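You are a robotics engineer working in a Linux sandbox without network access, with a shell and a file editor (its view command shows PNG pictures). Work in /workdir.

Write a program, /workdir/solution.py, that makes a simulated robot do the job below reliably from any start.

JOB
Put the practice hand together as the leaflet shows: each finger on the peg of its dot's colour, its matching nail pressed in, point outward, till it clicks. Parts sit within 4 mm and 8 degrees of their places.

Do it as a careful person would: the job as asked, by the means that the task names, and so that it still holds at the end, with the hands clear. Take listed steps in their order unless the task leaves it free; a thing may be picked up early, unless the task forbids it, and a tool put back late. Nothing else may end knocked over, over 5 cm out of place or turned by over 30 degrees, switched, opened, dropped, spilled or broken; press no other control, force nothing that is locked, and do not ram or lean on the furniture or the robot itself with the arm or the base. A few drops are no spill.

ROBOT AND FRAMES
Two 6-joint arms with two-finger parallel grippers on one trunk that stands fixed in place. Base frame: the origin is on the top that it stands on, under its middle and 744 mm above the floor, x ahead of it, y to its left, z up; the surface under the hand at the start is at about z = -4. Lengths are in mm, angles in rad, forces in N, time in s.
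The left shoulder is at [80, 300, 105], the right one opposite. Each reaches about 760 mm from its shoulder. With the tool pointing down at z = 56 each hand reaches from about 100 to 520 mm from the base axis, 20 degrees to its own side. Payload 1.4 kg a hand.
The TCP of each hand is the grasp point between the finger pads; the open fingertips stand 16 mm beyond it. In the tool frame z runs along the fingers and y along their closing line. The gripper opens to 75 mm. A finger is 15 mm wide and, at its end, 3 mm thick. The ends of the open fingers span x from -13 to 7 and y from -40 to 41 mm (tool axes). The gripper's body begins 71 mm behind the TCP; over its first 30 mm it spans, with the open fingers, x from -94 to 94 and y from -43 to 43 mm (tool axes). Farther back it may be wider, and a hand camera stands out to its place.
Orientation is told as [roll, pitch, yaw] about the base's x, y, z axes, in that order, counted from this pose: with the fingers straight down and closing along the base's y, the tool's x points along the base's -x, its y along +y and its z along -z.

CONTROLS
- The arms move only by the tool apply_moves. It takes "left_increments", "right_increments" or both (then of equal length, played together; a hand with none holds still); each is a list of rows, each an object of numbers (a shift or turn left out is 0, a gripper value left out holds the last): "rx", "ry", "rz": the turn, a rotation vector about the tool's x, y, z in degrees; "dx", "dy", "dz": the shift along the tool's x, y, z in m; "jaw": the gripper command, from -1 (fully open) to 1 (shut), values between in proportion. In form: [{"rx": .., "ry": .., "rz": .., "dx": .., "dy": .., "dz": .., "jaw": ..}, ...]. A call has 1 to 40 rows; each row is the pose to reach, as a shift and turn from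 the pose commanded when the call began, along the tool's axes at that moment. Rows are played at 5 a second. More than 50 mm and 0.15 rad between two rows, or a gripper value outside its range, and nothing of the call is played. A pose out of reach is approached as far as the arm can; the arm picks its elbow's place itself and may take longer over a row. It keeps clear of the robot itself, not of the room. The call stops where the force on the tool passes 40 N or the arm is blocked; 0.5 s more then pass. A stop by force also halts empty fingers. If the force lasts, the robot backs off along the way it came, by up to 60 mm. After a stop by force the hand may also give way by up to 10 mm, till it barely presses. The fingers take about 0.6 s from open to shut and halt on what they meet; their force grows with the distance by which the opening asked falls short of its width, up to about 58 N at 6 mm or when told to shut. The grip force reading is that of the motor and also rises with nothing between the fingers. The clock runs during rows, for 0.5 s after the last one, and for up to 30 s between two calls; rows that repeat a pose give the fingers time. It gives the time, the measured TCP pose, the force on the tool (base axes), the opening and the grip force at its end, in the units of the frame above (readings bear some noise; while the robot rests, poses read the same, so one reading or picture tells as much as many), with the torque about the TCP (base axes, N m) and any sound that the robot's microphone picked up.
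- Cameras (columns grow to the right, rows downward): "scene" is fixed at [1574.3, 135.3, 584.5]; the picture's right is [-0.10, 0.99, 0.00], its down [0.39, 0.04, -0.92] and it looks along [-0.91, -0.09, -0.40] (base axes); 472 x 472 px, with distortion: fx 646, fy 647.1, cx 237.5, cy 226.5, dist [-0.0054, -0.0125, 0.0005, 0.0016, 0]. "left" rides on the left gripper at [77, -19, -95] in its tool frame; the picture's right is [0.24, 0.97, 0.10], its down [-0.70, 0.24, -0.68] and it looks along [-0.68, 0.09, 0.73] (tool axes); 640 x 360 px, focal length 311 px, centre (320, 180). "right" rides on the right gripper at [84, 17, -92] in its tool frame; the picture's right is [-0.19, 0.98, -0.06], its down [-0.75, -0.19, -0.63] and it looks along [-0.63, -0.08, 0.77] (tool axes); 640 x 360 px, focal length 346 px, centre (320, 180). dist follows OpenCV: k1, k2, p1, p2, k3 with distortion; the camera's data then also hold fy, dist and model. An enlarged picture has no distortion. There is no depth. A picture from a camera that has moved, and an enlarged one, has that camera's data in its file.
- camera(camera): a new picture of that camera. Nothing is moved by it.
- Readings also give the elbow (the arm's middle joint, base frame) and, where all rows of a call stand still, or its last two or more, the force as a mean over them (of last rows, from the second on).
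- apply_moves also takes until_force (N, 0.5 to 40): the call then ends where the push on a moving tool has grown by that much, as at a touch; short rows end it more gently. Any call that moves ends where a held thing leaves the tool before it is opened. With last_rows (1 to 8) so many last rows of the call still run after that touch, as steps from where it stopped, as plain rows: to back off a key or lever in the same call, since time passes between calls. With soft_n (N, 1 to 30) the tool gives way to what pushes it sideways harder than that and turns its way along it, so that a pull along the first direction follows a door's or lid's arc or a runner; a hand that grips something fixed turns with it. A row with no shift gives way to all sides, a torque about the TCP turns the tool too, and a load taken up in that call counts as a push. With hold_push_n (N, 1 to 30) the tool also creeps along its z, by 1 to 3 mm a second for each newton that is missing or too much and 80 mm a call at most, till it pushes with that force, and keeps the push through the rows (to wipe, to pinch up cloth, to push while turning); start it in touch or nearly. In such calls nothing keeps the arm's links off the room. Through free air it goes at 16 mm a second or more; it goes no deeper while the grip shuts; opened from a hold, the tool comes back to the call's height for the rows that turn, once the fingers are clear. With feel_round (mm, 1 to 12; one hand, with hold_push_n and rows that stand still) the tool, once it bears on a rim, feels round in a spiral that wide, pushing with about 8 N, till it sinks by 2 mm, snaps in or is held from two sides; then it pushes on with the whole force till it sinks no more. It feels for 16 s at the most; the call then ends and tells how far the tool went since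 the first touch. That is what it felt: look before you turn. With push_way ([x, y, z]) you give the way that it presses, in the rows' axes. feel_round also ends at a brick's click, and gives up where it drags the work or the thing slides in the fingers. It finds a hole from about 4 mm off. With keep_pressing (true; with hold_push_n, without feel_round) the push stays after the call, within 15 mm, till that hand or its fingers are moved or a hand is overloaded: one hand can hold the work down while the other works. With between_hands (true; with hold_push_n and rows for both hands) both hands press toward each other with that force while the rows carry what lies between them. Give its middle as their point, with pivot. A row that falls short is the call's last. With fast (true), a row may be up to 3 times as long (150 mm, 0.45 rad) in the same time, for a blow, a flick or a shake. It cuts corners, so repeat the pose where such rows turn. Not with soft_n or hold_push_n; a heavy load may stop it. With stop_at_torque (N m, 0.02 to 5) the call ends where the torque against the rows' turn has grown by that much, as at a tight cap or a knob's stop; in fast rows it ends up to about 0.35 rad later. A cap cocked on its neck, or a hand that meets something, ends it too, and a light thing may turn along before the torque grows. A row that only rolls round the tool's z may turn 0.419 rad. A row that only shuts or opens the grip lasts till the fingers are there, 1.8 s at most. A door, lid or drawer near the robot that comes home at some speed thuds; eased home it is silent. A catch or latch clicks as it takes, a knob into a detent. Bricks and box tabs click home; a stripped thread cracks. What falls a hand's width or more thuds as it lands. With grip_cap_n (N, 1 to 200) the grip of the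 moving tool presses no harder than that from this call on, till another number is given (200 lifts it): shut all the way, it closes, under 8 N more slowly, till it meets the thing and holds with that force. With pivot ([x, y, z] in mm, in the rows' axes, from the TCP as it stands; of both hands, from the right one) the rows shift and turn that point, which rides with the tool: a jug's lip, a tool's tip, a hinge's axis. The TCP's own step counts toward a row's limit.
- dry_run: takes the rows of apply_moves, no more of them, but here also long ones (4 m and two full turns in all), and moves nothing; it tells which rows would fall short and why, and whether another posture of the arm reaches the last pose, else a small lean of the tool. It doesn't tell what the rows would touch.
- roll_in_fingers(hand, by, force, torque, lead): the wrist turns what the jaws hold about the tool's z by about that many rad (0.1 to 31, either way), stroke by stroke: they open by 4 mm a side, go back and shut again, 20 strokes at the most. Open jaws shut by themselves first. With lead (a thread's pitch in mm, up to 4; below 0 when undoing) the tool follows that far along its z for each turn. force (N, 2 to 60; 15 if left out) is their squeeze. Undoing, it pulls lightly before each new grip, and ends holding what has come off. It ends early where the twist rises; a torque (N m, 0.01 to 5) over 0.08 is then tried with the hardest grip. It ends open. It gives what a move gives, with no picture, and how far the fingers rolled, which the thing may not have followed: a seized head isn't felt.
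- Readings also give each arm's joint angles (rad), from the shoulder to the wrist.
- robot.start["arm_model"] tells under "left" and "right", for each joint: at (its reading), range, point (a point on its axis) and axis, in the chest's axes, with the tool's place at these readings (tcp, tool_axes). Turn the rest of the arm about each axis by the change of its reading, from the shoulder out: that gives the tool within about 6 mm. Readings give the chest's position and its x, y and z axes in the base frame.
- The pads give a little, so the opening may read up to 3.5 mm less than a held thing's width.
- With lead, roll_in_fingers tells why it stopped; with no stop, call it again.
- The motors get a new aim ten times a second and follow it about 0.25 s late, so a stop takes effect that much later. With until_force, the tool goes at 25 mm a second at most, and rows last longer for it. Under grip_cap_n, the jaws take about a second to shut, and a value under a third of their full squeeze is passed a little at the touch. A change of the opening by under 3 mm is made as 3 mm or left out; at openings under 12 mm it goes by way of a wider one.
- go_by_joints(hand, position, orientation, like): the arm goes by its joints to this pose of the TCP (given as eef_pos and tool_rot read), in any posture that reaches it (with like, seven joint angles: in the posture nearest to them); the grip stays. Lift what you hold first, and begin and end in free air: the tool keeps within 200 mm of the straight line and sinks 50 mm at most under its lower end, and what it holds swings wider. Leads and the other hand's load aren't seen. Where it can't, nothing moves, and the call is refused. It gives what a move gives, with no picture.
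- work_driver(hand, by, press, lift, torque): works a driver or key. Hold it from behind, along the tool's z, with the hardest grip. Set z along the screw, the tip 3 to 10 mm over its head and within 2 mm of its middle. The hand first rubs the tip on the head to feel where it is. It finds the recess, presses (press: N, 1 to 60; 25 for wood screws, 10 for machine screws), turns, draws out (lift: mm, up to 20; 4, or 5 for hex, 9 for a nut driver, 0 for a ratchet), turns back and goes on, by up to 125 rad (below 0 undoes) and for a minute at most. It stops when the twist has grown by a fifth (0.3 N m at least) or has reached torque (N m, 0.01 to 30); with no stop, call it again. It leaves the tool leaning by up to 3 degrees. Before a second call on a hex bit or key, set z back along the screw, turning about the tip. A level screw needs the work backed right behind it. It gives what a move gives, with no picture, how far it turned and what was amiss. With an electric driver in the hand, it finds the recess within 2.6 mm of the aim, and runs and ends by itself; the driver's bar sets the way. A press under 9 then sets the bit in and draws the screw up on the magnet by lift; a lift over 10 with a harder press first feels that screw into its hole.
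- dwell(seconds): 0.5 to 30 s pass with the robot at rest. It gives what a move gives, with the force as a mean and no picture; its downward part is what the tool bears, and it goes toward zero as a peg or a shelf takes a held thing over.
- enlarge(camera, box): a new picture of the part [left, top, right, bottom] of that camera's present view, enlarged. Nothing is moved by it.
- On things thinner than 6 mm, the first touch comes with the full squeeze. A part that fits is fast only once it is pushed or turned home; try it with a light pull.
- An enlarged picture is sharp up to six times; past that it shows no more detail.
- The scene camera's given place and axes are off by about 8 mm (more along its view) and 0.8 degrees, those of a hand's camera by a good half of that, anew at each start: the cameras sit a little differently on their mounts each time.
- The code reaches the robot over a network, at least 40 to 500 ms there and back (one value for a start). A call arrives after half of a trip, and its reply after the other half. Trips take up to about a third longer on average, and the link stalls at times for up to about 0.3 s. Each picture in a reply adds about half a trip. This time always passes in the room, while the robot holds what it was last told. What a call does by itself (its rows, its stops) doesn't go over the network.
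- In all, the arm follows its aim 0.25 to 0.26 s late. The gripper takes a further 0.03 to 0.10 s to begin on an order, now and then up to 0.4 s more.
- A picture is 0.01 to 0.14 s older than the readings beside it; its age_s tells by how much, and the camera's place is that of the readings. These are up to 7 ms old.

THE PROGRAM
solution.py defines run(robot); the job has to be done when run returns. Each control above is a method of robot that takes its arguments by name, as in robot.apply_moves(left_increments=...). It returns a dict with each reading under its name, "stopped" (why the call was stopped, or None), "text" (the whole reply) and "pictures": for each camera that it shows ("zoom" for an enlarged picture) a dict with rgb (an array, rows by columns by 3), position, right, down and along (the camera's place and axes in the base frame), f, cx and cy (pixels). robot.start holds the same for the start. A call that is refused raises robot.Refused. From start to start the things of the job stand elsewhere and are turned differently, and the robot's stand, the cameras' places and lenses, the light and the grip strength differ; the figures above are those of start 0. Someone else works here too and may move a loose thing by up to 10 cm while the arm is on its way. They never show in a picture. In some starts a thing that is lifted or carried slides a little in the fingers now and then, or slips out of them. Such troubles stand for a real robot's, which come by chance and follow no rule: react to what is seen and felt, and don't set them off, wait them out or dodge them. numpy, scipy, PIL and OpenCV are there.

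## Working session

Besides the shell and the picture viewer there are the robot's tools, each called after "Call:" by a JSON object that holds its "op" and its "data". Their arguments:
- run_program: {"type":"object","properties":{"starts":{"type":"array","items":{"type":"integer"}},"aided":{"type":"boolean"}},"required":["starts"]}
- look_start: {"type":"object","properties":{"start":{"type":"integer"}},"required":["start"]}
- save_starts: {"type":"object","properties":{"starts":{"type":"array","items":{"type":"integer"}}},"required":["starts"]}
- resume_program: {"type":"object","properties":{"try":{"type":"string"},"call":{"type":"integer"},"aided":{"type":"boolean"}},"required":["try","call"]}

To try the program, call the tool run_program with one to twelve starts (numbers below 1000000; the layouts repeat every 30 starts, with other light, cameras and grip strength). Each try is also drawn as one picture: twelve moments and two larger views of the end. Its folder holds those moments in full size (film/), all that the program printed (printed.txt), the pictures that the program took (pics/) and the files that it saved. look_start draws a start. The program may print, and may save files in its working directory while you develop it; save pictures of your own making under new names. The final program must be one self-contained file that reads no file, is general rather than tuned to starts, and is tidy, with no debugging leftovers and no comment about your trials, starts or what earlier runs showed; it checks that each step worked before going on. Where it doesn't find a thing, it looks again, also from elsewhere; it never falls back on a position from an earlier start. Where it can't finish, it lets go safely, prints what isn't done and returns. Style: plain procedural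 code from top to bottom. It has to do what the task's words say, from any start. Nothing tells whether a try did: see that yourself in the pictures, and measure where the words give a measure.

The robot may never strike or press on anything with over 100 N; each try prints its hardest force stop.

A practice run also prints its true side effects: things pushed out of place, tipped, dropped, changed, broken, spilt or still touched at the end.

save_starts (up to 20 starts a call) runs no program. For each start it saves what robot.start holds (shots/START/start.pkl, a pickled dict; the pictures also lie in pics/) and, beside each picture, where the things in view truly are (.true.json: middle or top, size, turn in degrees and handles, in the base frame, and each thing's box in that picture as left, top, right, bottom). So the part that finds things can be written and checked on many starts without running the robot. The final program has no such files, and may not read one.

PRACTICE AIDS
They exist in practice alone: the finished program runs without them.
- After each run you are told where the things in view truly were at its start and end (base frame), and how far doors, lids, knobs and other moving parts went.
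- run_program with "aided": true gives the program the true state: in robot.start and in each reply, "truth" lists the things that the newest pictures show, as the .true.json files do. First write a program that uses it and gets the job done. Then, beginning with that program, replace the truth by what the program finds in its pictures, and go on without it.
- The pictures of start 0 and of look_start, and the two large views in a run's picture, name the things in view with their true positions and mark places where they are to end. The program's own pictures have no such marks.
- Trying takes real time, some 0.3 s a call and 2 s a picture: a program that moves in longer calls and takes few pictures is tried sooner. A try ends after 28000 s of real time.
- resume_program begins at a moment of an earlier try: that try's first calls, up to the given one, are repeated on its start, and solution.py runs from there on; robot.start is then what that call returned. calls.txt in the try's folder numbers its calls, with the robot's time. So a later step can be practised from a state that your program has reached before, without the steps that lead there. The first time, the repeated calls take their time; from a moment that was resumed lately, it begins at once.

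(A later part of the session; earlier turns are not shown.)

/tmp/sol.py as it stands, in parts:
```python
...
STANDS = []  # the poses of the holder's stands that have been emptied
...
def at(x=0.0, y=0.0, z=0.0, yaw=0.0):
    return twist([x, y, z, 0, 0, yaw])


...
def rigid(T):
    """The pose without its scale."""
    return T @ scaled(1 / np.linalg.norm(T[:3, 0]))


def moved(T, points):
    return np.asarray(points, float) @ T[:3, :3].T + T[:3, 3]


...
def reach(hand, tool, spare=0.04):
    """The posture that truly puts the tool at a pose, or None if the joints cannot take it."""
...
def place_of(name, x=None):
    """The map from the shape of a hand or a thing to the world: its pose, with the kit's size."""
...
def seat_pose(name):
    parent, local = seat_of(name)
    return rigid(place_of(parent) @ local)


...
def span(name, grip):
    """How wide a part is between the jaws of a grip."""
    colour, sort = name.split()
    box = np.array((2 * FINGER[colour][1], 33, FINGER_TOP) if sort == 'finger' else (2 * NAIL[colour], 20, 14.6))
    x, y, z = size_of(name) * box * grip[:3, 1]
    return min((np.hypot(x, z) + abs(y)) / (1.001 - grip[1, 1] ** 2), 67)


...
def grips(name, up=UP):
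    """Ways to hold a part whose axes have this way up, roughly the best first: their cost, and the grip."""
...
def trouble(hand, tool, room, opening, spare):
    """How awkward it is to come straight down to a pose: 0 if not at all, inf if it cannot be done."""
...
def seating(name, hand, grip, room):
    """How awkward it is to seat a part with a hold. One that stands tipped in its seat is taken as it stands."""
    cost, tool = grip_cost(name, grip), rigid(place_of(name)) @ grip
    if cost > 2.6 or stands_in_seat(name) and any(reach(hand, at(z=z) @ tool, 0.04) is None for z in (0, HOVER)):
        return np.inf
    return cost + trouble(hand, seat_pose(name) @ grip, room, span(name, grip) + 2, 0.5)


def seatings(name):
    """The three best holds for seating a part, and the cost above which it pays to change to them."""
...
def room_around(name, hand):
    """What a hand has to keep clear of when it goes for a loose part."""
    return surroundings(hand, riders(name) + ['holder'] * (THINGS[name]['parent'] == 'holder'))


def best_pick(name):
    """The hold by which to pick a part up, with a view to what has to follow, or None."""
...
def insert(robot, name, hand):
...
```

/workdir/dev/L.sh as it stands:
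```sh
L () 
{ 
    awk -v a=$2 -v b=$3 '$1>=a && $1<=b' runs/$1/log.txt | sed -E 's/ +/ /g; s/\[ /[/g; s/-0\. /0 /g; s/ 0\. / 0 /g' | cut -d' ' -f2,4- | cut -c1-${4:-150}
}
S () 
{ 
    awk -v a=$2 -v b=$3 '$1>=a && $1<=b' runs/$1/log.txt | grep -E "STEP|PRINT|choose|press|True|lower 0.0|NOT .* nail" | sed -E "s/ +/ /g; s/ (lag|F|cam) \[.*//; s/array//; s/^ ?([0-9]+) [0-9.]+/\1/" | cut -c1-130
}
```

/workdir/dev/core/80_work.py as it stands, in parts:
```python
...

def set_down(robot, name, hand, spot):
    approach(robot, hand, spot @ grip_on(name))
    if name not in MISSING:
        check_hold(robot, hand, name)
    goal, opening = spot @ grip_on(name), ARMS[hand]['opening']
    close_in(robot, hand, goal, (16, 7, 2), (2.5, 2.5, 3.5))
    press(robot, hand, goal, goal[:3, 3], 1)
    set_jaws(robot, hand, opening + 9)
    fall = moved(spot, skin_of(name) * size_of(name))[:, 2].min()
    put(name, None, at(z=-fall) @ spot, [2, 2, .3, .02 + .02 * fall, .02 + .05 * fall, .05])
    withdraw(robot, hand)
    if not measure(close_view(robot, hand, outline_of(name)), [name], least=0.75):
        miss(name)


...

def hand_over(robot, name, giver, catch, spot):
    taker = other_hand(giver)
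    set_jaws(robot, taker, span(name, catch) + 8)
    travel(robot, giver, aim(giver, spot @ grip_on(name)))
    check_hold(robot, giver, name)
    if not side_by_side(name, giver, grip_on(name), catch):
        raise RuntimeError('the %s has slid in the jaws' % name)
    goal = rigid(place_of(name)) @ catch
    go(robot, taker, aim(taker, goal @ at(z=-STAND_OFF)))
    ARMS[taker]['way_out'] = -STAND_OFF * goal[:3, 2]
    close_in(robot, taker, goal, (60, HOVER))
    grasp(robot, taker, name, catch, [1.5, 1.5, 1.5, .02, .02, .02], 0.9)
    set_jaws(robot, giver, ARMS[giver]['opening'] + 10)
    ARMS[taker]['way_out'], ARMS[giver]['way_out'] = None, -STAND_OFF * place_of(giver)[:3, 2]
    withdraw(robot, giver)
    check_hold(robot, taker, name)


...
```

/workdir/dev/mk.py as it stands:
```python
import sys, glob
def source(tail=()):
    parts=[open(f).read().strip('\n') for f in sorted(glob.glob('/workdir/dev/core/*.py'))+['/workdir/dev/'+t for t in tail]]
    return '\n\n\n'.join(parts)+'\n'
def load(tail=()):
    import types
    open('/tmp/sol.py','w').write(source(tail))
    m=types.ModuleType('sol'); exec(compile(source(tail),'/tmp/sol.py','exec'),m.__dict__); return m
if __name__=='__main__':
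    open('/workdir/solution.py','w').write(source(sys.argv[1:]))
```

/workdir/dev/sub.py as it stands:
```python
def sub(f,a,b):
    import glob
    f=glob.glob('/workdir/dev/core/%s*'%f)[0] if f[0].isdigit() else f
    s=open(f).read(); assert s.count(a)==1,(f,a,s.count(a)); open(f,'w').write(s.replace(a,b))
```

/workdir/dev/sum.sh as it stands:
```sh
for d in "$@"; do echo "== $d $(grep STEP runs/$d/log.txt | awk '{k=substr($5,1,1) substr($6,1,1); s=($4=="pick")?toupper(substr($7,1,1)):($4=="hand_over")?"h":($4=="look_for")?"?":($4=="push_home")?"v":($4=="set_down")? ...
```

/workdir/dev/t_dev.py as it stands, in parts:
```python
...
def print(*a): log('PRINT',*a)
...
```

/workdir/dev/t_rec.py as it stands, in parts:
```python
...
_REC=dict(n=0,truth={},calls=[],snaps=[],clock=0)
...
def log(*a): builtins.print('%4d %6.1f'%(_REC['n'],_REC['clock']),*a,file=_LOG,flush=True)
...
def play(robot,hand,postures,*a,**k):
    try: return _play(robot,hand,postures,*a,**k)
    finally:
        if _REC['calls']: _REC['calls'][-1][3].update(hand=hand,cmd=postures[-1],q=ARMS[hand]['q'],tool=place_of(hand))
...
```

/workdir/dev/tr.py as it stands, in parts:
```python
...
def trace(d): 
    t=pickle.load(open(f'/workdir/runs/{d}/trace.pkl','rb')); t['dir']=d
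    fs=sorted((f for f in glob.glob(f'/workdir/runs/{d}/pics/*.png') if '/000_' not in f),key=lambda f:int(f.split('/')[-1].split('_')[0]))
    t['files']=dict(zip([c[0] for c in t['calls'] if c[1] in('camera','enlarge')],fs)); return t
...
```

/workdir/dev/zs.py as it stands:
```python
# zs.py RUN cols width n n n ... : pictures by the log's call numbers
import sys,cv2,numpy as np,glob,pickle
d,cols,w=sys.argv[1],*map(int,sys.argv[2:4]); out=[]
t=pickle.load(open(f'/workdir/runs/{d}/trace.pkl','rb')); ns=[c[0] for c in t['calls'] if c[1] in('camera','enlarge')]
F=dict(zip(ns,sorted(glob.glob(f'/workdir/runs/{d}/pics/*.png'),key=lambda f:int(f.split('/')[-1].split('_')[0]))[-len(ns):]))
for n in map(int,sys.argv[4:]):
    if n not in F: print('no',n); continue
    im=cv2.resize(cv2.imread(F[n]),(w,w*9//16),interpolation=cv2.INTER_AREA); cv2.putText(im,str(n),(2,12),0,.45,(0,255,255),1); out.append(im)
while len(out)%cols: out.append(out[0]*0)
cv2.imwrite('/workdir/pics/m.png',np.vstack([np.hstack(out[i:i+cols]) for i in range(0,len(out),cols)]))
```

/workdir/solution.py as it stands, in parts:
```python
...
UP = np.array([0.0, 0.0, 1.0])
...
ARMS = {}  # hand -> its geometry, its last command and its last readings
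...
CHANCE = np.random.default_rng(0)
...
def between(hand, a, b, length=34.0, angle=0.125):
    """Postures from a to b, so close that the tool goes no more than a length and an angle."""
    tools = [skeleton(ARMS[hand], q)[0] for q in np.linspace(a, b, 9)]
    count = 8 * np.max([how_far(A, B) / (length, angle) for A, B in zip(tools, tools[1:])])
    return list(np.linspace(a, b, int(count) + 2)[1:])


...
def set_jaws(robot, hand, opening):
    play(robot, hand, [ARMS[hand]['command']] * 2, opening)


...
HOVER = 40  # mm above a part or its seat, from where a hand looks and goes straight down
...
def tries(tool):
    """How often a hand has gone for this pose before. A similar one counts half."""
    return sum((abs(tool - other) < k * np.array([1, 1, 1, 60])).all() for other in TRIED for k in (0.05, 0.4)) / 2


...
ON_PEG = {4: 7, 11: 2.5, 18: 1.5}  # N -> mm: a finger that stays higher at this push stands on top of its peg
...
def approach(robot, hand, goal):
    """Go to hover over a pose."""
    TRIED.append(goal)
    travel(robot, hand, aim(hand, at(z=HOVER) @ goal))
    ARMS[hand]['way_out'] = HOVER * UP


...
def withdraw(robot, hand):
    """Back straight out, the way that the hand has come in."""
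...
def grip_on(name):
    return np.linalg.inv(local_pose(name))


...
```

```bash
cd /workdir/dev && python3 - <<'EOF'
from sub import sub
sub('40',"(5.2 if names","(5.1 if names")
EOF
cd .. && cat > dev/ps.py <<'EOF'
import glob,re,numpy as np,sys
R=[]
num=lambda s:[float(v) for v in s.split()]
for f in sorted(glob.glob('runs/0*/log.txt')):
    if int(f[5:8])<int(sys.argv[1]): continue
    L=open(f).read().split('\n'); idx=[i for i,l in enumerate(L) if 'STEP' in l]+[len(L)]
    for a,b in zip(idx,idx[1:]):
        m=re.search(r'STEP (insert|push_home) (\w+) nail (\w+) (.*)',L[a])
        if not m: continue
        P=[re.search(r'press (\d+) (\S+) \[(.*?)\] .* rel \[(.*?)\]',l) for l in L[a:b]]; P=[(int(p[1]),num(p[3]),num(p[4]),'snap' in p.string) for p in P if p]
        ok=any('SEATED' in l for l in L[a:b]); pr=[l[18:] for l in L[a:b] if 'PRINT' in l]
        R.append(dict(f=f[5:17],n=L[a][:4],kind=m[1],col=m[2],grip=m[4],P=P,ok=ok,pr=pr,next=L[b][17:] if b<len(L) else ''))
I=[r for r in R if r['kind']=='insert' and r['P']]
print(len(I),sum(r['ok'] for r in I))
if __name__=='__main__':
  for force in (0,4,11):
    v=np.array([[p[1][2],abs(p[2][0]),abs(p[2][1])] for r in I if r['ok'] for p in r['P'] if p[0]==force]); print(force,len(v),np.percentile(v,[5,50,90,97,100],axis=0).T.round(1).tolist())
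  for r in R:
    if not r['ok']: print(r['f'][:3],r['f'][9:],r['n'],r['kind'][0],r['col'][:2],re.sub(r'\[.*\] | k.*? ',' ',r['grip']) if r['kind']=='insert' else '',r['P'][0][2][:2] if r['P'] else '',' '.join('%d:%.1f%s'%(p[0],p[1][2],'*'*p[3]) for p in r['P']),'|',re.sub(r'the \w+ nail ','',r['pr'][0])[:22] if r['pr'] else '','|',re.sub(r' +',' ',re.sub(r' \w+ nail \w+','',r['next']))[:42])
EOF
python3 dev/ps.py 28
```

```text
387 329
0 329 [[1.0, 2.8, 5.1, 5.5, 5.9], [0.0, 0.3, 0.9, 1.3, 1.7], [0.0, 0.3, 0.8, 1.1, 1.6]]
4 329 [[-0.1, 0.9, 3.9, 4.4, 4.8], [0.1, 0.3, 0.8, 1.2, 1.6], [0.0, 0.4, 1.0, 1.4, 2.3]]
11 328 [[-1.3, -0.1, 2.1, 2.7, 4.1], [0.1, 0.5, 1.2, 1.7, 2.4], [0.0, 0.4, 1.3, 2.0, 3.1]]
028 156  535 i pu  p0 r-10 t [-1.3, 0.2] 0:4.0 4:2.4 11:0.9 18:-0.6 24:-3.1 29:-8.1 34:-9.1 2:2.8 | is not home yet | push_home [0.13 0.12 0.76 0.01 0. 0. ]
028 157  329 i te  p0 r10 r [0.9, 0.4] 0:5.7 4:3.1 11:0.5 18:-2.1 24:-3.4 29:-6.0 34:-11.6 2:1.5 | is not home yet | push_home [0.04 0.51 1.69 0.01 0. 0.01]
028 157  355 p te    | something is in the wa | look_for
028 161  618 i pu  p0 r-10 t [-1.5, -1.2] 0:3.7 | has not gone into its  | insert [-0.4 -2.2 4.2] p0 r-11 k0 t
028 161  636 i pu  p0 r-11 t [-1.8, 0.7] 0:4.4 4:0.8 11:-0.9 18:-2.3 24:-5.3 29:-9.7 34:-12.1 2:1.1 | is not home yet | push_home [0.14 0.04 1.06 0. 0. 0.04]
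028 161  712 i re  p7 r-1 t [1.2, 3.0] 0:4.8 | has not gone into its  | insert [ 0.1 -2.5 5. ] p8 r-1 k0 t
028 177  587 i pu  p-7 r0 r   | something is in the wa | insert [-0. -3. 5.7] p-7 r0 k0 r
028 180  471 i te  p0 r10 r [0.4, 0.2] 0:1.3 4:0.4 11:-1.8 18:-4.5 24:-7.4 29:-12.7 34:-14.7 2:0.2 | is not home yet | push_home [0.03 0.19 0.63 0. 0.01 0.01]
028 180  616 i ye  p-16 r0 r [0.6, -2.8] 0:4.6 | has not gone into its  | insert [-0.1 -1.4 5. ] p-16 r0 k0 r
028 180  631 i ye  p-16 r0 r [0.4, -0.1] 0:1.1 4:0.7 11:-0.8 18:-2.3 24:-3.7 29:-9.1 34:-11.1* 2:0.4 | is not home yet | push_home [0.05 0.24 1.33 0.01 0.01 0. ]
029 168  539 i pu  p0 r-12 t [-1.1, -0.4] 0:3.2 4:0.2 11:-1.5 18:-3.1 24:-5.9 29:-11.4 34:-12.9 2:0.8 | is not home yet | push_home [0.06 0.01 0.7 0.01 0. 0.01]
029 171  625 i re  p0 r11 t [0.8, 0.4] 0:3.9 4:1.7 11:0.6 18:-0.5 24:-3.4 29:-7.7 34:-8.2 2:1.5 | is not home yet | push_home [0.22 0.07 0.71 0.01 0. 0.03]
029 171  656 p re    | something is in the wa | look_for
029 171  690 p re    | something is in the wa | look_for
029 171  731 p re    | a place is out of the  | look_for
029 171  755 p re    | is not where it was | look_for
029 172  587 i re  p0 r-1 t [1.2, 1.2] 0:4.5 4:3.8 11:2.7 18:1.8 24:-0.0 29:-1.7 34:-6.8 2:0.3 | is not where it was | look_for
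029 174  440 i ye  p8 r0 t [0.1, 0.3] 0:4.2 4:2.4 11:1.7 18:0.9 24:-4.0 29:-5.9 34:-9.4 2:-1.6 | is not home yet | push_home [0.43 0.84 0.08 0.02 0. 0.04]
029 176  515 i bl  p0 r-10 t [0.2, -0.8] 0:3.3 4:2.4 11:0.6 18:-1.1 24:-4.2 29:-7.2 34:-10.7 2:2.6 | is not home yet | push_home [0.17 0.25 1.08 0. 0. 0.02]
029 178  697 i re  p-8 r11 r [1.0, -0.4] 0:2.5 4:2.0 11:0.9 18:-0.0 24:-2.0 29:-3.5 34:-8.0 2:1.1 | is not where it was | look_for
029 179  565 i re  p0 r9 t [-0.2, -0.6] 0:2.2 4:1.3 11:0.1 18:-1.1 24:-4.0 29:-8.9 34:-9.8 2:1.6 | is not home yet | push_home [0.55 0.21 0.34 0. 0.02 0.04]
034 172  231 i te  p0 r0 r [2.0, 0.5] 0:4.9 | has not gone into its  | insert [-0.2 -0.9 4.9] p0 r0 k0 r
034 172  538 i bl  p-9 r-1 t [0.4, -0.2] 0:3.3 4:0.5 11:-0.7 18:-1.9 24:-2.8 29:-3.7 34:-7.4 2:1.1 | is not home yet | push_home [0.15 0.12 1.2 0.01 0.02 0.01]
035 181  440 i bl  p0 r0 t [-2.0, 1.1] 0:4.4 | has not gone into its  | insert [ 0. -1.7 4.8] p0 r-1 k0 t
035 182  575 i pu  p0 r-10 t [0.5, 0.2] 0:1.9 4:1.4 11:0.0 18:-1.2 24:-3.7 29:-8.9 34:-9.8 2:1.4 | is not home yet | push_home [0.38 0.24 1.15 0.01 0.01 0.02]
035 183  679 i pu  p-7 r1 t [1.9, -0.0] 0:4.9 | has not gone into its  | insert [-0.1 -1.8 5.7] p-7 r2 k0 t
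035 184  601 i re  p0 r-1 t [-0.2, 0.8] 0:4.8 4:4.3 11:3.5 18:2.4 24:0.2 29:-2.5 34:-6.2 2:1.1 | is not where it was | look_for
035 184  638 p re    | a place is out of the  | look_for
035 184  659 p re    | a place is out of the  | look_for
035 184  680 p re  [0.1, 2.4] 0:4.0 | has not gone into its  | insert [ 0.6 -2.4 6.6] p16 r0 k0 t
035 186  377 i te  p0 r0 t [-2.3, 1.3] 0:4.6 | has not gone into its  | insert [-0.1 -1.6 4.4] p0 r-1 k0 t
035 186  545 i pu  p0 r-10 t [-0.5, -0.0] 0:2.0 4:0.7 11:-0.5 18:-1.7 24:-4.3 29:-9.4 34:-10.0 2:1.2 | is not home yet | push_home [0.05 0.08 0.56 0.01 0. 0.04]
035 186  617 i re  p0 r0 t [-0.3, 0.4] 0:2.6 4:0.4 11:-0.3 18:-1.0 24:-2.5 29:-3.6 34:-8.0 2:0.9 | is not home yet | push_home [0.09 0. 0.71 0. 0. 0.02]
035 187  387 i bl  p-15 r0 t [-0.6, -1.9] 0:5.1 | has not gone into its  | insert [ 0.1 -2.7 6.6] p-15 r0 k0 t
035 207  632 i re  p0 r0 r [-1.8, 0.7] 0:4.1 | has not gone into its  | insert [ 0.1 -3.6 4.7] p0 r0 k0 r
035 210  515 i te  p0 r11 r [1.1, 0.0] 0:3.0 4:1.9 11:-0.1 18:-2.3 24:-5.3 29:-9.9 34:-12.4 2:2.5 | is not home yet | push_home [0.02 0.41 0.96 0. 0.01 0.03]
036 191  583 i pu  p0 r-10 t [-1.9, -0.0] 0:4.6 | has not gone into its  | insert [-0.4 -1.6 4.1] p0 r-10 k0 t
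036 191  600 i pu  p0 r-10 t [-1.2, 0.2] 0:4.3 4:0.6 11:-0.9 18:-2.4 24:-5.1 29:-9.8 34:-11.7 2:0.7 | is not home yet | push_home [0.51 0.16 1.28 0.01 0.01 0.02]
036 193  465 i bl  p0 r0 t [-0.7, -0.4] 0:5.2 4:4.1 11:3.2 18:2.1 24:0.8 29:-4.4 34:-8.1 2:0.6 | is not home yet | push_home [0.15 0.74 1.83 0.03 0.01 0.02]
036 193  490 p bl    | is not where it was | look_for
036 196  647 i ye  p0 r0 r [-1.8, 0.2] 0:3.6 4:2.9 11:1.6 18:0.6 24:-0.5 29:-3.9 34:-7.8 2:3.0 | is not where it was | look_for
036 198  545 i pu  p0 r-9 t [-0.2, 0.0] 0:4.2 4:1.1 11:-0.5 18:-1.7 24:-4.6 29:-9.3 34:-11.4 2:1.6 | is not home yet | push_home [0.03 0.02 1.07 0.01 0. 0.04]
036 198  623 i re  p8 r0 t [0.3, 1.9] 0:4.7 | has not gone into its  | insert [ 0.1 -1.8 5. ] p8 r-1 k0 t
036 198  637 i re  p8 r-1 t [0.4, 0.6] 0:4.2 4:3.4 11:2.4 18:1.7 24:-1.3 29:-5.0 34:-9.8 2:0.3 | is not home yet | push_home [0.18 0.22 0.92 0. 0. 0.03]
036 198  664 p re    | something is in the wa | look_for
036 198  701 p re  [-0.0, 0.1] 0:1.4 4:0.7 11:-0.5 18:-2.5* 2:-0.1 | is not where it was | look_for
036 198  743 p re    | the jaws have missed t | look_for
036 201  474 i ye  p8 r0 t [-0.0, 0.1] 0:4.4 4:4.2 11:3.8 18:3.4 2:4.0 | is not where it was | look_for
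036 201  737 i re  p0 r10 t [1.2, -0.2] 0:3.5 4:1.8 11:0.9 18:-0.1 24:-5.8 29:-7.3 34:-7.6 2:1.9 | is not home yet | push_home [0.44 0.02 0.55 0. 0.01 0.02]
037 203  554 i pu  p0 r9 t [0.5, -0.6] 0:2.1 4:1.5 11:0.9 18:0.4 24:0.0 29:-2.2 34:-3.2 2:1.4 | is not home yet | push_home [0.19 0.14 0.97 0. 0. 0. ]
037 206  427 i bl  p0 r-9 t [-1.0, 0.3] 0:2.7 4:1.5 11:0.1 18:-1.7 24:-4.4 29:-8.9 34:-11.5 2:2.1 | is not home yet | push_home [0.31 0.21 0.98 0.01 0.01 0.02]
037 206  453 p bl    | the jaws have missed t | look_for
037 206  483 p bl    | the jaws have missed t | look_for
037 206  577 i ye  p8 r0 t [-1.5, 1.8] 0:4.3 | has not gone into its  | insert [-0. -3. 5.8] p8 r0 k1 t
037 206  675 i re  p7 r0 t [-0.4, -0.1] 0:4.2 4:3.4 11:2.3 18:1.2 24:0.1 29:-2.3 34:-6.8 2:4.1 | has come out of its se | insert [ 0.1 -2.7 6.3] p8 r0 k0 t
037 208  531 i pu  p0 r0 t [-0.4, -0.7] 0:5.1 4:3.4 11:0.8 18:-1.2 24:-3.5 29:-6.7 34:-8.4 2:1.3 | is not home yet | push_home [0.05 0.15 1.03 0.01 0. 0.02]
037 209  491 i re  p0 r10 t [0.8, 0.1] 0:4.5 4:2.2 11:0.5 18:-0.9 24:-3.6 29:-8.6 34:-9.6 2:2.2 | is not home yet | push_home [0.09 0.12 0.82 0. 0.01 0.04]
037 212  504 i bl  p0 r0 t [0.1, -0.4] 0:1.3 4:0.7 11:-0.4 18:-1.5 24:-3.1* 2:1.3 | is not home yet | push_home [0.12 0.05 1.47 0.01 0.01 0.01]
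037 212  618 i pu  p0 r-10 t [-0.9, -0.5] 0:2.8 4:1.7 11:0.7 18:-0.7 24:-3.4 29:-8.6 34:-9.5 2:2.2 | is not home yet | push_home [0.05 0.17 0.77 0.01 0. 0.03]
037 216  468 i bl  p0 r1 t [-0.6, 0.5] 0:1.7 4:0.9 11:-0.5 18:-1.3 24:-2.7* 2:1.1 | is not home yet | push_home [0.19 0.02 1.04 0.01 0. 0.05]
037 216  576 i pu  p-1 r-11 t [-0.3, -0.2] 0:2.5 4:1.8 11:0.6 18:-0.5 24:-3.6 29:-8.7 34:-9.4 2:2.5 | is not home yet | push_home [0.33 0.14 0.86 0.01 0.01 0. ]
040 220  619 i ye  p0 r0 r [-2.0, -0.6] 0:4.7 | has not gone into its  | insert [-0.3 -3.1 5.3] p0 r0 k0 r
040 221  583 i pu  p0 r-9 t [-1.0, -0.5] 0:1.8 4:0.4 11:-1.0 18:-2.7 24:-5.4 29:-10.9 34:-11.9 2:0.8 | is not home yet | push_home [0.06 0.06 1.13 0. 0. 0.03]
040 221  659 i re  p7 r-1 t [0.1, 1.9] 0:5.0 | has not gone into its  | insert [ 0. -2.1 5.9] p8 r-1 k0 t
040 224  534 i re  p0 r0 t [-0.3, 0.3] 0:5.3 4:4.9 11:4.0 18:3.3 2:4.8 | is not where it was | look_for
040 224  588 i re  p-13 r0 t   | the red finger is not  | look_for board 0
040 226  999 i ye  p0 r0 r [-1.8, 0.2] 0:4.7 | has not gone into its  | insert [-0. -2.7 5.7] p0 r-1 k0 r
040 228  556 i pu  p0 r-11 t [-1.2, 0.7] 0:3.9 4:1.7 11:0.4 18:-1.3 24:-4.0 29:-8.8 34:-11.0 2:2.1 | is not home yet | push_home [0.08 0.27 1.15 0. 0. 0.05]
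040 229  555 i pu  p0 r0 t [1.8, 0.1] 0:4.9 | has not gone into its  | insert [ 0. -3.1 5.2] p0 r0 k0 t
040 231  436 i bl  p7 r0 t [-0.4, -0.2] 0:4.7 4:4.5 11:4.2 18:3.9 2:4.6 | is not home yet | push_home [0.31 0.21 0.97 0.01 0.01 0.04]
040 231  592 i re  p0 r10 t [0.2, 0.3] 0:1.4 4:0.4 11:-0.5 18:-1.4 24:-4.0 29:-8.8 34:-9.2 2:0.3 | is not home yet | push_home [0.42 0.18 0.53 0. 0.01 0.02]
040 231  620 p re    | the jaws have missed t | look_for
041 224    0 p re    | is not where it was | look_for
041 224   19 p re    | a place is out of the  | look_for
041 224   41 p re    | the jaws have missed t | look_for
041 224   76 p re    | the red finger is not  | look_for board 0
041 224   95 p re    | a place is out of the  | look_for
041 224  117 p re    | a place is out of the  | look_for
041 224  139 p re    | a place is out of the  | look_for
041 224  160 p re    | the jaws have missed t | look_for
041 224  194 p re    | is not where it was | look_for
041 224  212 p re    | a place is out of the  | look_for
042 224    0 p re  [0.9, 1.7] 0:5.3 | has not gone into its  | insert [ 1. -2.7 5.6] p0 r0 k0 t
042 224   18 i re  p0 r0 t [0.4, -0.4] 0:5.2 4:4.7 11:4.2 18:3.4 2:4.4 | is not where it was | look_for
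042 224   52 p re    | the jaws have missed t | look_for
042 224  133 i re  p-16 r0 r [0.1, -0.4] 0:5.0 4:4.2 11:3.1 18:2.1 24:-1.1 29:-5.5 34:-6.1 2:4.0 | has come out of its se | insert [ 0.1 -3.3 7.5] p-16 r0 k0 r
042 224  157 i re  p-16 r0 r   | the red finger is not  | look_for board 0
044 321   83 p re    | the red finger is not  | look_for board 0
044 321  100 p re    | is not where it was | look_for
045 321   86 p re    | is not where it was | look_for
046 220  295 i bl  p-16 r0 r [0.9, -1.4] 0:3.9 4:3.0 11:1.6 18:-0.4 24:-3.3 2:2.9 | is not home yet | push_home [0.32 1.47 4.13 0. 0.02 0.01]
046 220  319 p bl    | the jaws have missed t | look_for
```

```bash
cd /workdir/dev && grep -n "5.1 if" core/40_outline.py && cat > /tmp/r10.py <<'EOF'
import sys; sys.path.insert(0,'/workdir/dev')
import mk,pickle,numpy as np,itertools
np.set_printoptions(precision=2,suppress=True,linewidth=200)
S=mk.load()
g_=lambda g:'z%.1f p%d r%d k%d %s'%(S.moved(g,(0,0,S.JAW_TIP))[2],np.degrees(np.arcsin(np.clip(g[1,2],-1,1))),np.degrees(np.arctan2(g[0,2],-g[2,2])),np.degrees(g[1,1]),'rt'[int(g[1,0]<0)])
for d,n in (('040_start221',567),('040_start231',575),('037_start206',405)):
    t=pickle.load(open(f'/workdir/runs/{d}/trace.pkl','rb')); s=[s for s in t['snaps'] if s['n']==n and s['kind']=='plan'][-1]
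    for D,v in zip((S.ARMS,S.THINGS,S.BELIEF,S.MISSING,S.DONE),pickle.loads(s['state'])): D.clear(); D.update(v)
    name,hand=s['args'][1:3]; here=S.rigid(S.place_of(name)); room=S.room_around(name,hand)
    print(d,name,hand,here[:3,3].round(),S.seat_pose(name)[:3,3].round(),'detour',round(S.seatings(name)[1],2),'best',g_(S.best_pick(name)[1]))
    for c,g in itertools.islice(S.grips(name,here[2,:3]),18):
        a=S.trouble(hand,here@g,room,S.span(name,g)+8,2.5); b=S.seating(name,hand,g,room)
        if g[1,0]<0: print('  ',g_(g),'%.2f %.2f %.2f'%(c,a,b),S.reach(hand,S.at(z=40)@here@g,-.2),S.reach(hand,S.at(z=40)@S.seat_pose(name)@g,-.2))
EOF
OMP_NUM_THREADS=1 python3 /tmp/r10.py
```

```text
185:                underside = rows[:, 2] < (5.1 if names[index].endswith('nail') else 4.5)
040_start221 purple nail right [ 372. -245.   13.] [388. 102.  19.] detour 2.0 best z4.6 p0 r-10 k0 t
   z6.0 p0 r0 k0 t 0.00 0.00 inf [ 0.21  0.35  1.4   1.41 -0.01  0.27] None
   z6.8 p8 r0 k0 t 0.08 0.00 inf [0.19 0.21 1.56 1.25 0.02 0.29] None
   z6.7 p-8 r0 k0 t 0.08 0.00 inf [ 0.23  0.49  1.23  1.58 -0.04  0.26] None
   z7.2 p16 r0 k0 t 0.33 0.00 inf [0.17 0.08 1.71 1.09 0.06 0.3 ] None
   z7.0 p-16 r0 k0 t 0.34 inf inf [ 0.24  0.63  1.06  1.74 -0.06  0.24] None
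   z4.6 p0 r10 k0 t 0.72 0.00 inf [ 0.3   0.32  1.45  1.36 -0.19  0.19] None
   z4.6 p0 r-10 k0 t 0.72 0.00 0.72 [0.12 0.4  1.35 1.47 0.16 0.36] [ 0.8   0.96  0.39  1.62  0.04 -1.28]
   z7.5 p24 r0 k0 t 0.75 0.00 inf [ 0.15 -0.04  1.86  0.93  0.1   0.31] None
   z7.3 p-24 r0 k0 t 0.75 inf inf [ 0.25  0.78  0.88  1.91 -0.08  0.22] None
040_start231 red nail right [ 427. -188.   12.] [424.  14.  18.] detour 2.09 best z4.2 p0 r10 k0 t
   z5.6 p0 r0 k0 t 0.00 0.00 inf [ 0.26  0.67  0.92  1.64 -0.02 -0.22] [ 0.77  0.9   0.49  1.83 -0.02  1.85]
   z6.4 p8 r0 k0 t 0.08 0.00 inf [ 0.27  0.51  1.15  1.42 -0.05 -0.23] None
   z6.3 p-8 r0 k0 t 0.09 inf 0.09 [ 0.25  0.85  0.63  1.88  0.01 -0.21] [ 0.82  0.82  0.65  1.71 -0.15  1.8 ]
   z6.7 p16 r0 k0 t 0.33 0.00 inf [ 0.28  0.37  1.36  1.22 -0.08 -0.24] None
   z6.6 p-16 r0 k0 t 0.34 inf 0.34 None [ 0.87  0.78  0.77  1.61 -0.29  1.75]
   z4.2 p0 r10 k0 t 0.72 0.00 0.72 [ 0.33  0.72  0.85  1.7  -0.19 -0.29] [0.75 0.65 0.94 1.45 0.04 1.86]
   z4.2 p0 r-10 k0 t 0.72 0.00 inf [ 0.19  0.64  0.99  1.58  0.16 -0.15] None
   z7.1 p24 r0 k0 t 0.75 0.00 inf [ 0.3   0.25  1.55  1.02 -0.11 -0.24] None
   z6.8 p-24 r0 k0 t 0.76 inf inf None [ 0.92  0.76  0.87  1.52 -0.43  1.71]
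037_start206 blue nail right [ 377. -169.   13.] [309. 148.  18.] detour 2.0 best z4.3 p0 r-10 k0 t
   z5.7 p0 r0 k0 t 0.00 0.00 inf [ 0.3   0.41  1.32  1.42 -0.03 -0.87] None
   z6.5 p8 r0 k0 t 0.08 0.00 inf [ 0.36  0.32  1.42  1.32 -0.14 -0.92] None
   z6.4 p-8 r0 k0 t 0.09 0.00 inf [ 0.26  0.51  1.2   1.54  0.07 -0.81] None
   z6.9 p16 r0 k0 t 0.33 0.00 inf [ 0.42  0.23  1.52  1.22 -0.25 -0.96] None
   z6.7 p-16 r0 k0 t 0.34 0.00 inf [ 0.22  0.62  1.08  1.66  0.16 -0.76] None
   z4.3 p0 r10 k0 t 0.72 0.00 inf [ 0.36  0.55  1.13  1.61 -0.14 -0.93] None
   z4.3 p0 r-10 k0 t 0.72 0.00 0.72 [ 0.24  0.29  1.5   1.23  0.1  -0.82] [ 0.96  0.94  0.42  1.59  0.04 -1.28]
   z7.2 p24 r0 k0 t 0.75 0.00 inf [ 0.48  0.17  1.62  1.12 -0.38 -1.01] None
   z7.0 p-24 r0 k0 t 0.76 inf inf [ 0.18  0.74  0.95  1.79  0.24 -0.7 ] None
```

```bash
cd /workdir/dev && python3 - <<'EOF'
from sub import sub
sub('80',"""        beside = force == 0 and height > 3 and np.hypot(x, y) > 1.8 if nail else height > ON_PEG.get(force, np.inf)
        if beside:
""","""        on_rim = force == 0 and height > 3 and np.hypot(x, y) > 1.1 + 0.3 * min(tries(goal), 3)
        if on_rim if nail else height > ON_PEG.get(force, np.inf):
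""")
sub('90',"PATIENCE = 100 ","PATIENCE = 250 ")
EOF
cat > t_stand.py <<'EOF'
_pick0,_insert0=pick,insert; _dropped=set(); _REC['limit']=3200
def _drop(robot,name,hand,off):
    q=reach(hand,at(*off)@place_of(hand))
    if q is None: return
    _dropped.add(name)
    play(robot,hand,between(hand,ARMS[hand]['command'],q,10)+[q]); set_jaws(robot,hand,35); ARMS[hand]['way_out']=HOVER*UP
    withdraw(robot,hand); set_jaws(robot,hand,0)
    raise RuntimeError('DROPPED %s %s'%(name,np.round(off)))
def pick(robot,name,hand,grip):
    _pick0(robot,name,hand,grip)
    if name in ('teal nail','purple nail') and name not in _dropped and STANDS:
        H=rigid(place_of('holder')); inward=H[:3,0]*-np.sign(STANDS[-1][0,3]); a=CHANCE.uniform(-1.6,1.6)
        _drop(robot,name,hand,at(yaw=a)[:3,:3]@inward*CHANCE.uniform(4,18)-15*UP)
def insert(robot,name,hand):
    if name.endswith('nail') and name not in _dropped:
        approach(robot,hand,seat_pose(name)@grip_on(name))
        _drop(robot,name,hand,np.r_[CHANCE.normal(0,8,2),0])
    return _insert0(robot,name,hand)
EOF
cd .. && python3 dev/mk.py t_rec.py t_dev.py t_stand.py && python3 -m py_compile solution.py
```

```text
(no output)
```

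Call:
{"op": "run_program", "data": {"starts": [232,233,234,235], "aided": true}}

```text
start 232: the program ran to its end; ended at 2183 s after 1567 calls; force stops 1, the hardest at 40 N; side effects: none; picture: runs/047_start232/film.png
truly, at the start (base frame, mm): practice hand board middle [372.0, -37.0, 18.0], turned -80.0 degrees; practice thumb middle [228.0, 247.0, 2.0], turned 96.0 degrees; practice index finger middle [465.0, 200.0, 2.0], turned 97.0 degrees; practice middle finger middle [162.0, -20.0, 2.0], turned 12.0 degrees; practice ring finger middle [372.0, 167.0, 2.0], turned 76.0 degrees; practice little finger middle [326.0, 250.0, 2.0], turned -19.0 degrees; red false nail middle [376.0, -205.0, 10.0], turned -90.0 degrees; yellow false nail middle [445.0, -205.0, 10.0], turned -90.0 degrees; teal false nail middle [307.0, -205.0, 10.0], turned -90.0 degrees; blue false nail middle [411.0, -250.0, 10.0], turned -90.0 degrees; purple false nail middle [342.0, -249.0, 10.0], turned -90.0 degrees; nail holder middle [381.0, -227.0, 2.0], turned -90.0 degrees; leaflet middle [637.0, -9.0, 119.0], turned -88.0 degrees
truly, at the end (base frame, mm): practice hand board middle [372.0, -38.0, 18.0], turned -79.0 degrees; practice thumb middle [406.0, -90.0, 14.0], turned -27.0 degrees; practice index finger middle [346.0, -74.0, 14.0], turned -61.0 degrees; practice middle finger middle [328.0, -47.0, 14.0], turned -76.0 degrees; practice ring finger middle [330.0, -16.0, 14.0], turned -88.0 degrees; practice little finger middle [343.0, 14.0, 14.0], turned -106.0 degrees; red false nail middle [393.0, -115.0, 16.0], turned -29.0 degrees; yellow false nail middle [314.0, -92.0, 16.0], turned -60.0 degrees; teal false nail middle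 [288.0, -57.0, 16.0], turned -76.0 degrees; blue false nail middle [291.0, -17.0, 16.0], turned -88.0 degrees; purple false nail middle [314.0, 22.0, 16.0], turned -105.0 degrees; nail holder middle [384.0, -226.0, 2.0], turned -91.0 degrees
10 done 1567 calls 2341 s

start 233: the program ran to its end; ended at 2231 s after 1393 calls; force stops 0; side effects: none; picture: runs/047_start233/film.png
truly, at the start (base frame, mm): practice hand board middle [264.0, 108.0, 16.0], turned -95.0 degrees; practice thumb middle [3.0, 111.0, 0.0], turned -177.0 degrees; practice index finger middle [190.0, 360.0, 0.0], turned -170.0 degrees; practice middle finger middle [258.0, 278.0, 0.0], turned -21.0 degrees; practice ring finger middle [196.0, 500.0, 0.0], turned 68.0 degrees; practice little finger middle [87.0, 59.0, 0.0], turned -2.0 degrees; red false nail middle [320.0, -87.0, 8.0], turned -74.0 degrees; yellow false nail middle [387.0, -68.0, 8.0], turned -74.0 degrees; teal false nail middle [253.0, -105.0, 8.0], turned -74.0 degrees; blue false nail middle [366.0, -121.0, 8.0], turned -74.0 degrees; purple false nail middle [299.0, -140.0, 8.0], turned -74.0 degrees; nail holder middle [330.0, -107.0, -1.0], turned -74.0 degrees; leaflet middle [556.0, 91.0, 113.0], turned -88.0 degrees
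truly, at the end (base frame, mm): practice hand board middle [264.0, 108.0, 16.0], turned -95.0 degrees; practice thumb middle [282.0, 49.0, 12.0], turned -43.0 degrees; practice index finger middle [228.0, 80.0, 12.0], turned -76.0 degrees; practice middle finger middle [219.0, 111.0, 12.0], turned -90.0 degrees; practice ring finger middle [228.0, 141.0, 12.0], turned -104.0 degrees; practice little finger middle [250.0, 167.0, 12.0], turned -120.0 degrees; red false nail middle [320.0, -86.0, 8.0], turned -75.0 degrees; yellow false nail middle [211.0, 93.0, 7.0], turned -84.0 degrees; teal false nail middle [176.0, 111.0, 13.0], turned -90.0 degrees; blue false nail middle [190.0, 151.0, 13.0], turned -103.0 degrees; purple false nail middle [298.0, -139.0, 8.0], turned -74.0 degrees; nail holder middle [330.0, -107.0, -1.0], turned -74.0 degrees
7 done 1393 calls 2500 s

start 234: the program ran to its end; ended at 3519 s after 2719 calls; force stops 0; side effects: none; picture: runs/047_start234/film.png
truly, at the start (base frame, mm): practice hand board middle [400.0, -57.0, 23.0], turned -67.0 degrees; practice thumb middle [432.0, 224.0, 6.0], turned 36.0 degrees; practice index finger middle [142.0, -98.0, 6.0], turned 1.0 degrees; practice middle finger middle [350.0, 186.0, 6.0], turned 78.0 degrees; practice ring finger middle [347.0, 250.0, 6.0], turned 111.0 degrees; practice little finger middle [144.0, 73.0, 6.0], turned 58.0 degrees; red false nail middle [444.0, -263.0, 14.0], turned -101.0 degrees; yellow false nail middle [516.0, -277.0, 14.0], turned -101.0 degrees; teal false nail middle [372.0, -249.0, 14.0], turned -101.0 degrees; blue false nail middle [471.0, -317.0, 14.0], turned -101.0 degrees; purple false nail middle [399.0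, -303.0, 14.0], turned -101.0 degrees; nail holder middle [444.0, -287.0, 6.0], turned -101.0 degrees; leaflet middle [671.0, -70.0, 120.0], turned -90.0 degrees
truly, at the end (base frame, mm): practice hand board middle [400.0, -57.0, 23.0], turned -67.0 degrees; practice thumb middle [446.0, -103.0, 19.0], turned -18.0 degrees; practice index finger middle [381.0, -100.0, 19.0], turned -48.0 degrees; practice middle finger middle [357.0, -77.0, 19.0], turned -62.0 degrees; practice ring finger middle [351.0, -44.0, 19.0], turned -75.0 degrees; practice little finger middle [358.0, -9.0, 19.0], turned -92.0 degrees; red false nail middle [437.0, -132.0, 21.0], turned -19.0 degrees; yellow false nail middle [352.0, -126.0, 21.0], turned -49.0 degrees; teal false nail middle [317.0, -97.0, 21.0], turned -62.0 degrees; blue false nail middle [311.0, -54.0, 20.0], turned -76.0 degrees; nail holder middle [445.0, -284.0, 6.0], turned -102.0 degrees
10 done 2719 calls 3832 s

start 235: the program ran to its end; ended at 2418 s after 1765 calls; force stops 0; side effects: none; picture: runs/047_start235/film.png
truly, at the start (base frame, mm): practice hand board middle [382.0, -6.0, 16.0], turned -87.0 degrees; practice thumb middle [116.0, -67.0, 1.0], turned 88.0 degrees; practice index finger middle [325.0, 198.0, 1.0], turned 81.0 degrees; practice middle finger middle [386.0, 145.0, 1.0], turned 140.0 degrees; practice ring finger middle [195.0, 17.0, 1.0], turned 21.0 degrees; practice little finger middle [307.0, 369.0, 1.0], turned -71.0 degrees; red false nail middle [290.0, -173.0, 8.0], turned -73.0 degrees; yellow false nail middle [354.0, -154.0, 8.0], turned -73.0 degrees; teal false nail middle [225.0, -192.0, 8.0], turned -73.0 degrees; blue false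 nail middle [334.0, -205.0, 8.0], turned -73.0 degrees; purple false nail middle [270.0, -225.0, 8.0], turned -73.0 degrees; nail holder middle [300.0, -193.0, 0.0], turned -73.0 degrees; leaflet middle [610.0, -21.0, 116.0], turned -89.0 degrees
truly, at the end (base frame, mm): practice hand board middle [382.0, -7.0, 16.0], turned -87.0 degrees; practice thumb middle [408.0, -62.0, 12.0], turned -34.0 degrees; practice index finger middle [353.0, -38.0, 12.0], turned -68.0 degrees; practice middle finger middle [339.0, -10.0, 12.0], turned -82.0 degrees; practice ring finger middle [344.0, 21.0, 12.0], turned -96.0 degrees; practice little finger middle [361.0, 48.0, 12.0], turned -112.0 degrees; red false nail middle [393.0, -84.0, 14.0], turned -36.0 degrees; yellow false nail middle [320.0, -51.0, 14.0], turned -70.0 degrees; teal false nail middle [299.0, -16.0, 14.0], turned -82.0 degrees; blue false nail middle [306.0, 25.0, 14.0], turned -97.0 degrees; purple false nail middle [334.0, 59.0, 14.0], turned -113.0 degrees; nail holder middle [297.0, -196.0, 0.0], turned -72.0 degrees
10 done 1765 calls 2611 s
```

```bash
cd /workdir; for r in 232 233 234 235; do N=0 bash dev/sum.sh 047_start$r | sed -E 's/ tf:.* tn:/ tn:/'; grep -E "PRINT" runs/047_start$r/log.txt | sed -E 's/.*PRINT //; s/(teal|blue|yellow|purple|red) //; s/(left|right) //; s/\[.*//' | cut -c1-50 | sort | uniq -c | sort -rn | sed -E 's/ +/ /g' | tr '\n' ';'; echo; done
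```

```text
== 047_start232  tn:R?d?d?Rhhi bn:R?Lh_?L?Lii yn:R?Lh_?L_?Lhhi pn:R?R_?Lh_?Lhh_?R_?R_?Lh_?LL?Rhhi rn:R?Riv [-:I [0:I
 11 the nail is not where it was; 5 DROPPED nail ; 2 the jaws have missed the nail; 1 the nail lies otherwise than it seemed; 1 the nail is not home yet; 1 the nail has not gone into its seat; 1 the nail does not show in the jaws; 1 the arm stopped: stopped in row 1 (left hand): the; 1 The practice hand is together.;
== 047_start233  tn:L?R_Ri bn:R_R?Rh_?Lhhi yn:R?R?d?d?d?d?d?d?d?d?d?d?d?d?d?d?d?d?d?Rd?d?d?d?d?d?d?d?d?d?d?d?d?d?d?d?d?d?d?d?d?d?d?d?d?d?d?d?d?d? :I
 47 no hand can reach the nail; 3 DROPPED nail ; 1 the nail lies otherwise than it seemed; 1 the nail is not where it was; 1 something is in the way of the hand; 1 Not done: nail, purple nail, red nail;
== 047_start234  tn:R?Rh_?Lhh_?Rhhh_L_Ri bn:R?Lhh_Li yn:R?Lh_?Lhh_?L?Lh_?Lh_?Lh_?L_?Lhh_Ri pn:R?Rhh_Li rn:R?Rh_?L_?Lh_?Lh_?Lh_?Lh_?Lh_?Lh_?Lh_?Lh_?Lh_?Lh_?Lh_?Lh_?Lh_?L_?L_?Lh_?Lh_?Lh_?Lhh_Ri [0:I rf:s [0:I rf:s [0:II
 48 the nail is not where it was; 5 DROPPED nail ; 3 the nail has slid in the jaws; 2 the board is not where it was; 1 the nail does not show in the jaws; 1 the jaws have missed the nail; 1 The practice hand is together.;
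== 047_start235  tn:R?R?R?R_?Rhh_Lii bn:R?L?R_?R_?Lh_?L_?L_?Rhhh_Li yn:R?Rh__?Lhh_Li pn:R?R_?Lhh_Riv rn:R?d?d?Rhh_Ri tf:s pf:s [0:II
 8 the nail is not where it was; 5 DROPPED nail ; 2 the jaws have missed the nail; 1 the nail is not home yet; 1 the nail has slid in the jaws; 1 the nail has not gone into its seat; 1 the nail does not show in the jaws; 1 the arm stopped: stopped in row 1 (right hand): th; 1 the arm stopped: out of reach; 1 The practice hand is together.;
```

```bash
cd /workdir && grep -h -E "STEP (set_down|hand_over) . *[a-z]+ nail [a-z]+ \[[^]]*\] p8[0-9]" runs/047_start23*/log.txt | sed -E 's/ +/ /g; s/\[ /[/; s/ k-?[0-9]+ .*//' | cut -d' ' -f4- | sed 's/STEP //; s/ nail//' | sort | awk '{printf "%s; ", $0} END {print ""}' | sed 's/set_down/_/g; s/hand_over/h/g; s/right/R/g; s/left/L/g; s/ p8[0-9] r-\?[0-9]*//g'; grep -n -E "stopped" runs/047_start23[25]/log.txt | cut -c1-260; . dev/L.sh; grep -E "yellow nail True" runs/047_start233/log.txt | head -4 | sed -E 's/ +/ /g'
```

```text
h blue L [1.8 -10.9 6.6]; h blue L [1.9 -11.5 6.5]; h blue R [-0.8 -10.2 7.2]; h blue R [-1.5 -11.3 7.8]; h purple L [-0.3 -10.9 6.9]; h purple L [1.5 -10.3 7.3]; h purple R [-0.4 -11.4 6.7]; h purple R [-1.2 -9.5 6.8]; h red L [0.3 -11. 6.3]; h red R [-1.5 -12.6 7.3]; h teal L [0.1 -11.4 7.1]; h teal L [0.4 -10.5 6.3]; h teal L [0.5 -11.4 6.9]; h teal L [1. -10. 7.4]; h teal R [-0. -11.7 7.4]; h yellow R [-1. -11.1 6.7]; h yellow R [-1. -12.4 7.1]; h yellow R [-1.1 -11.1 7.2]; h yellow R [-1.4 -10.6 6.7]; _ blue L [-0. -11.3 6.3]; _ blue R [1.2 -10.2 6.8]; _ purple R [0.4 -9.2 4.4]; _ red L [1.1 -11.1 7.1]; _ teal L [0.1 -10.8 7.3]; _ teal R [0.4 -10.8 7.2]; _ yellow L [0.8 -7.4 6.5]; _ yellow L [1.6 -7.1 6.5]; _ yellow R [-1.8 -9.2 7.3]; 
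runs/047_start232/log.txt:700:1326 1840.8 TEXT ['stopped in row 1 (left hand): the force on the tool passed its limit at 40 N (the readings are from after the stop); the commanded pose is now the measured one'] stopped in row 1 (left hand): the force on the to
runs/047_start232/log.txt:701:1326 1840.8 PRINT the left arm stopped: stopped in row 1 (left hand): the force on the tool passed its limit at 40 N (the readings are from after the stop); the commanded pose is now the measured one
runs/047_start235/log.txt:340: 725  979.3 TEXT ['stopped in row 1 (right hand): the held thing left the tool; the commanded pose is now the measured one'] stopped in row 1 (right hand): the held thing left the tool; the commanded pose is now the measured one
runs/047_start235/log.txt:341: 725  979.3 PRINT the right arm stopped: stopped in row 1 (right hand): the held thing left the tool; the commanded pose is now the measured one
runs/047_start235/log.txt:521:1102 1506.5 PRINT the left arm stopped: out of reach
 455 636.6 find r yellow nail True yen:88 ('holder', array([389., -65., 13., 0., 0., -74.]))
 819 1208.3 find r yellow nail True yen:65 ('holder', array([389., -64., 9., 1., 13., -76.]))
 855 1267.4 find l yellow nail True yen:99 ('board', array([ 199., 94., 21., 130., -118., 6.]))
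 866 1286.2 find l yellow nail True yen:28 ('board', array([ 199., 93., 21., -133., 120., 2.]))
```

```bash
cd /workdir && python3 dev/zs.py 047_start233 3 500 $(grep -E "measure . yen:" runs/047_start233/log.txt | awk '$1>690{print $1}' | uniq | tail -6)
```

```text
(no output)
```

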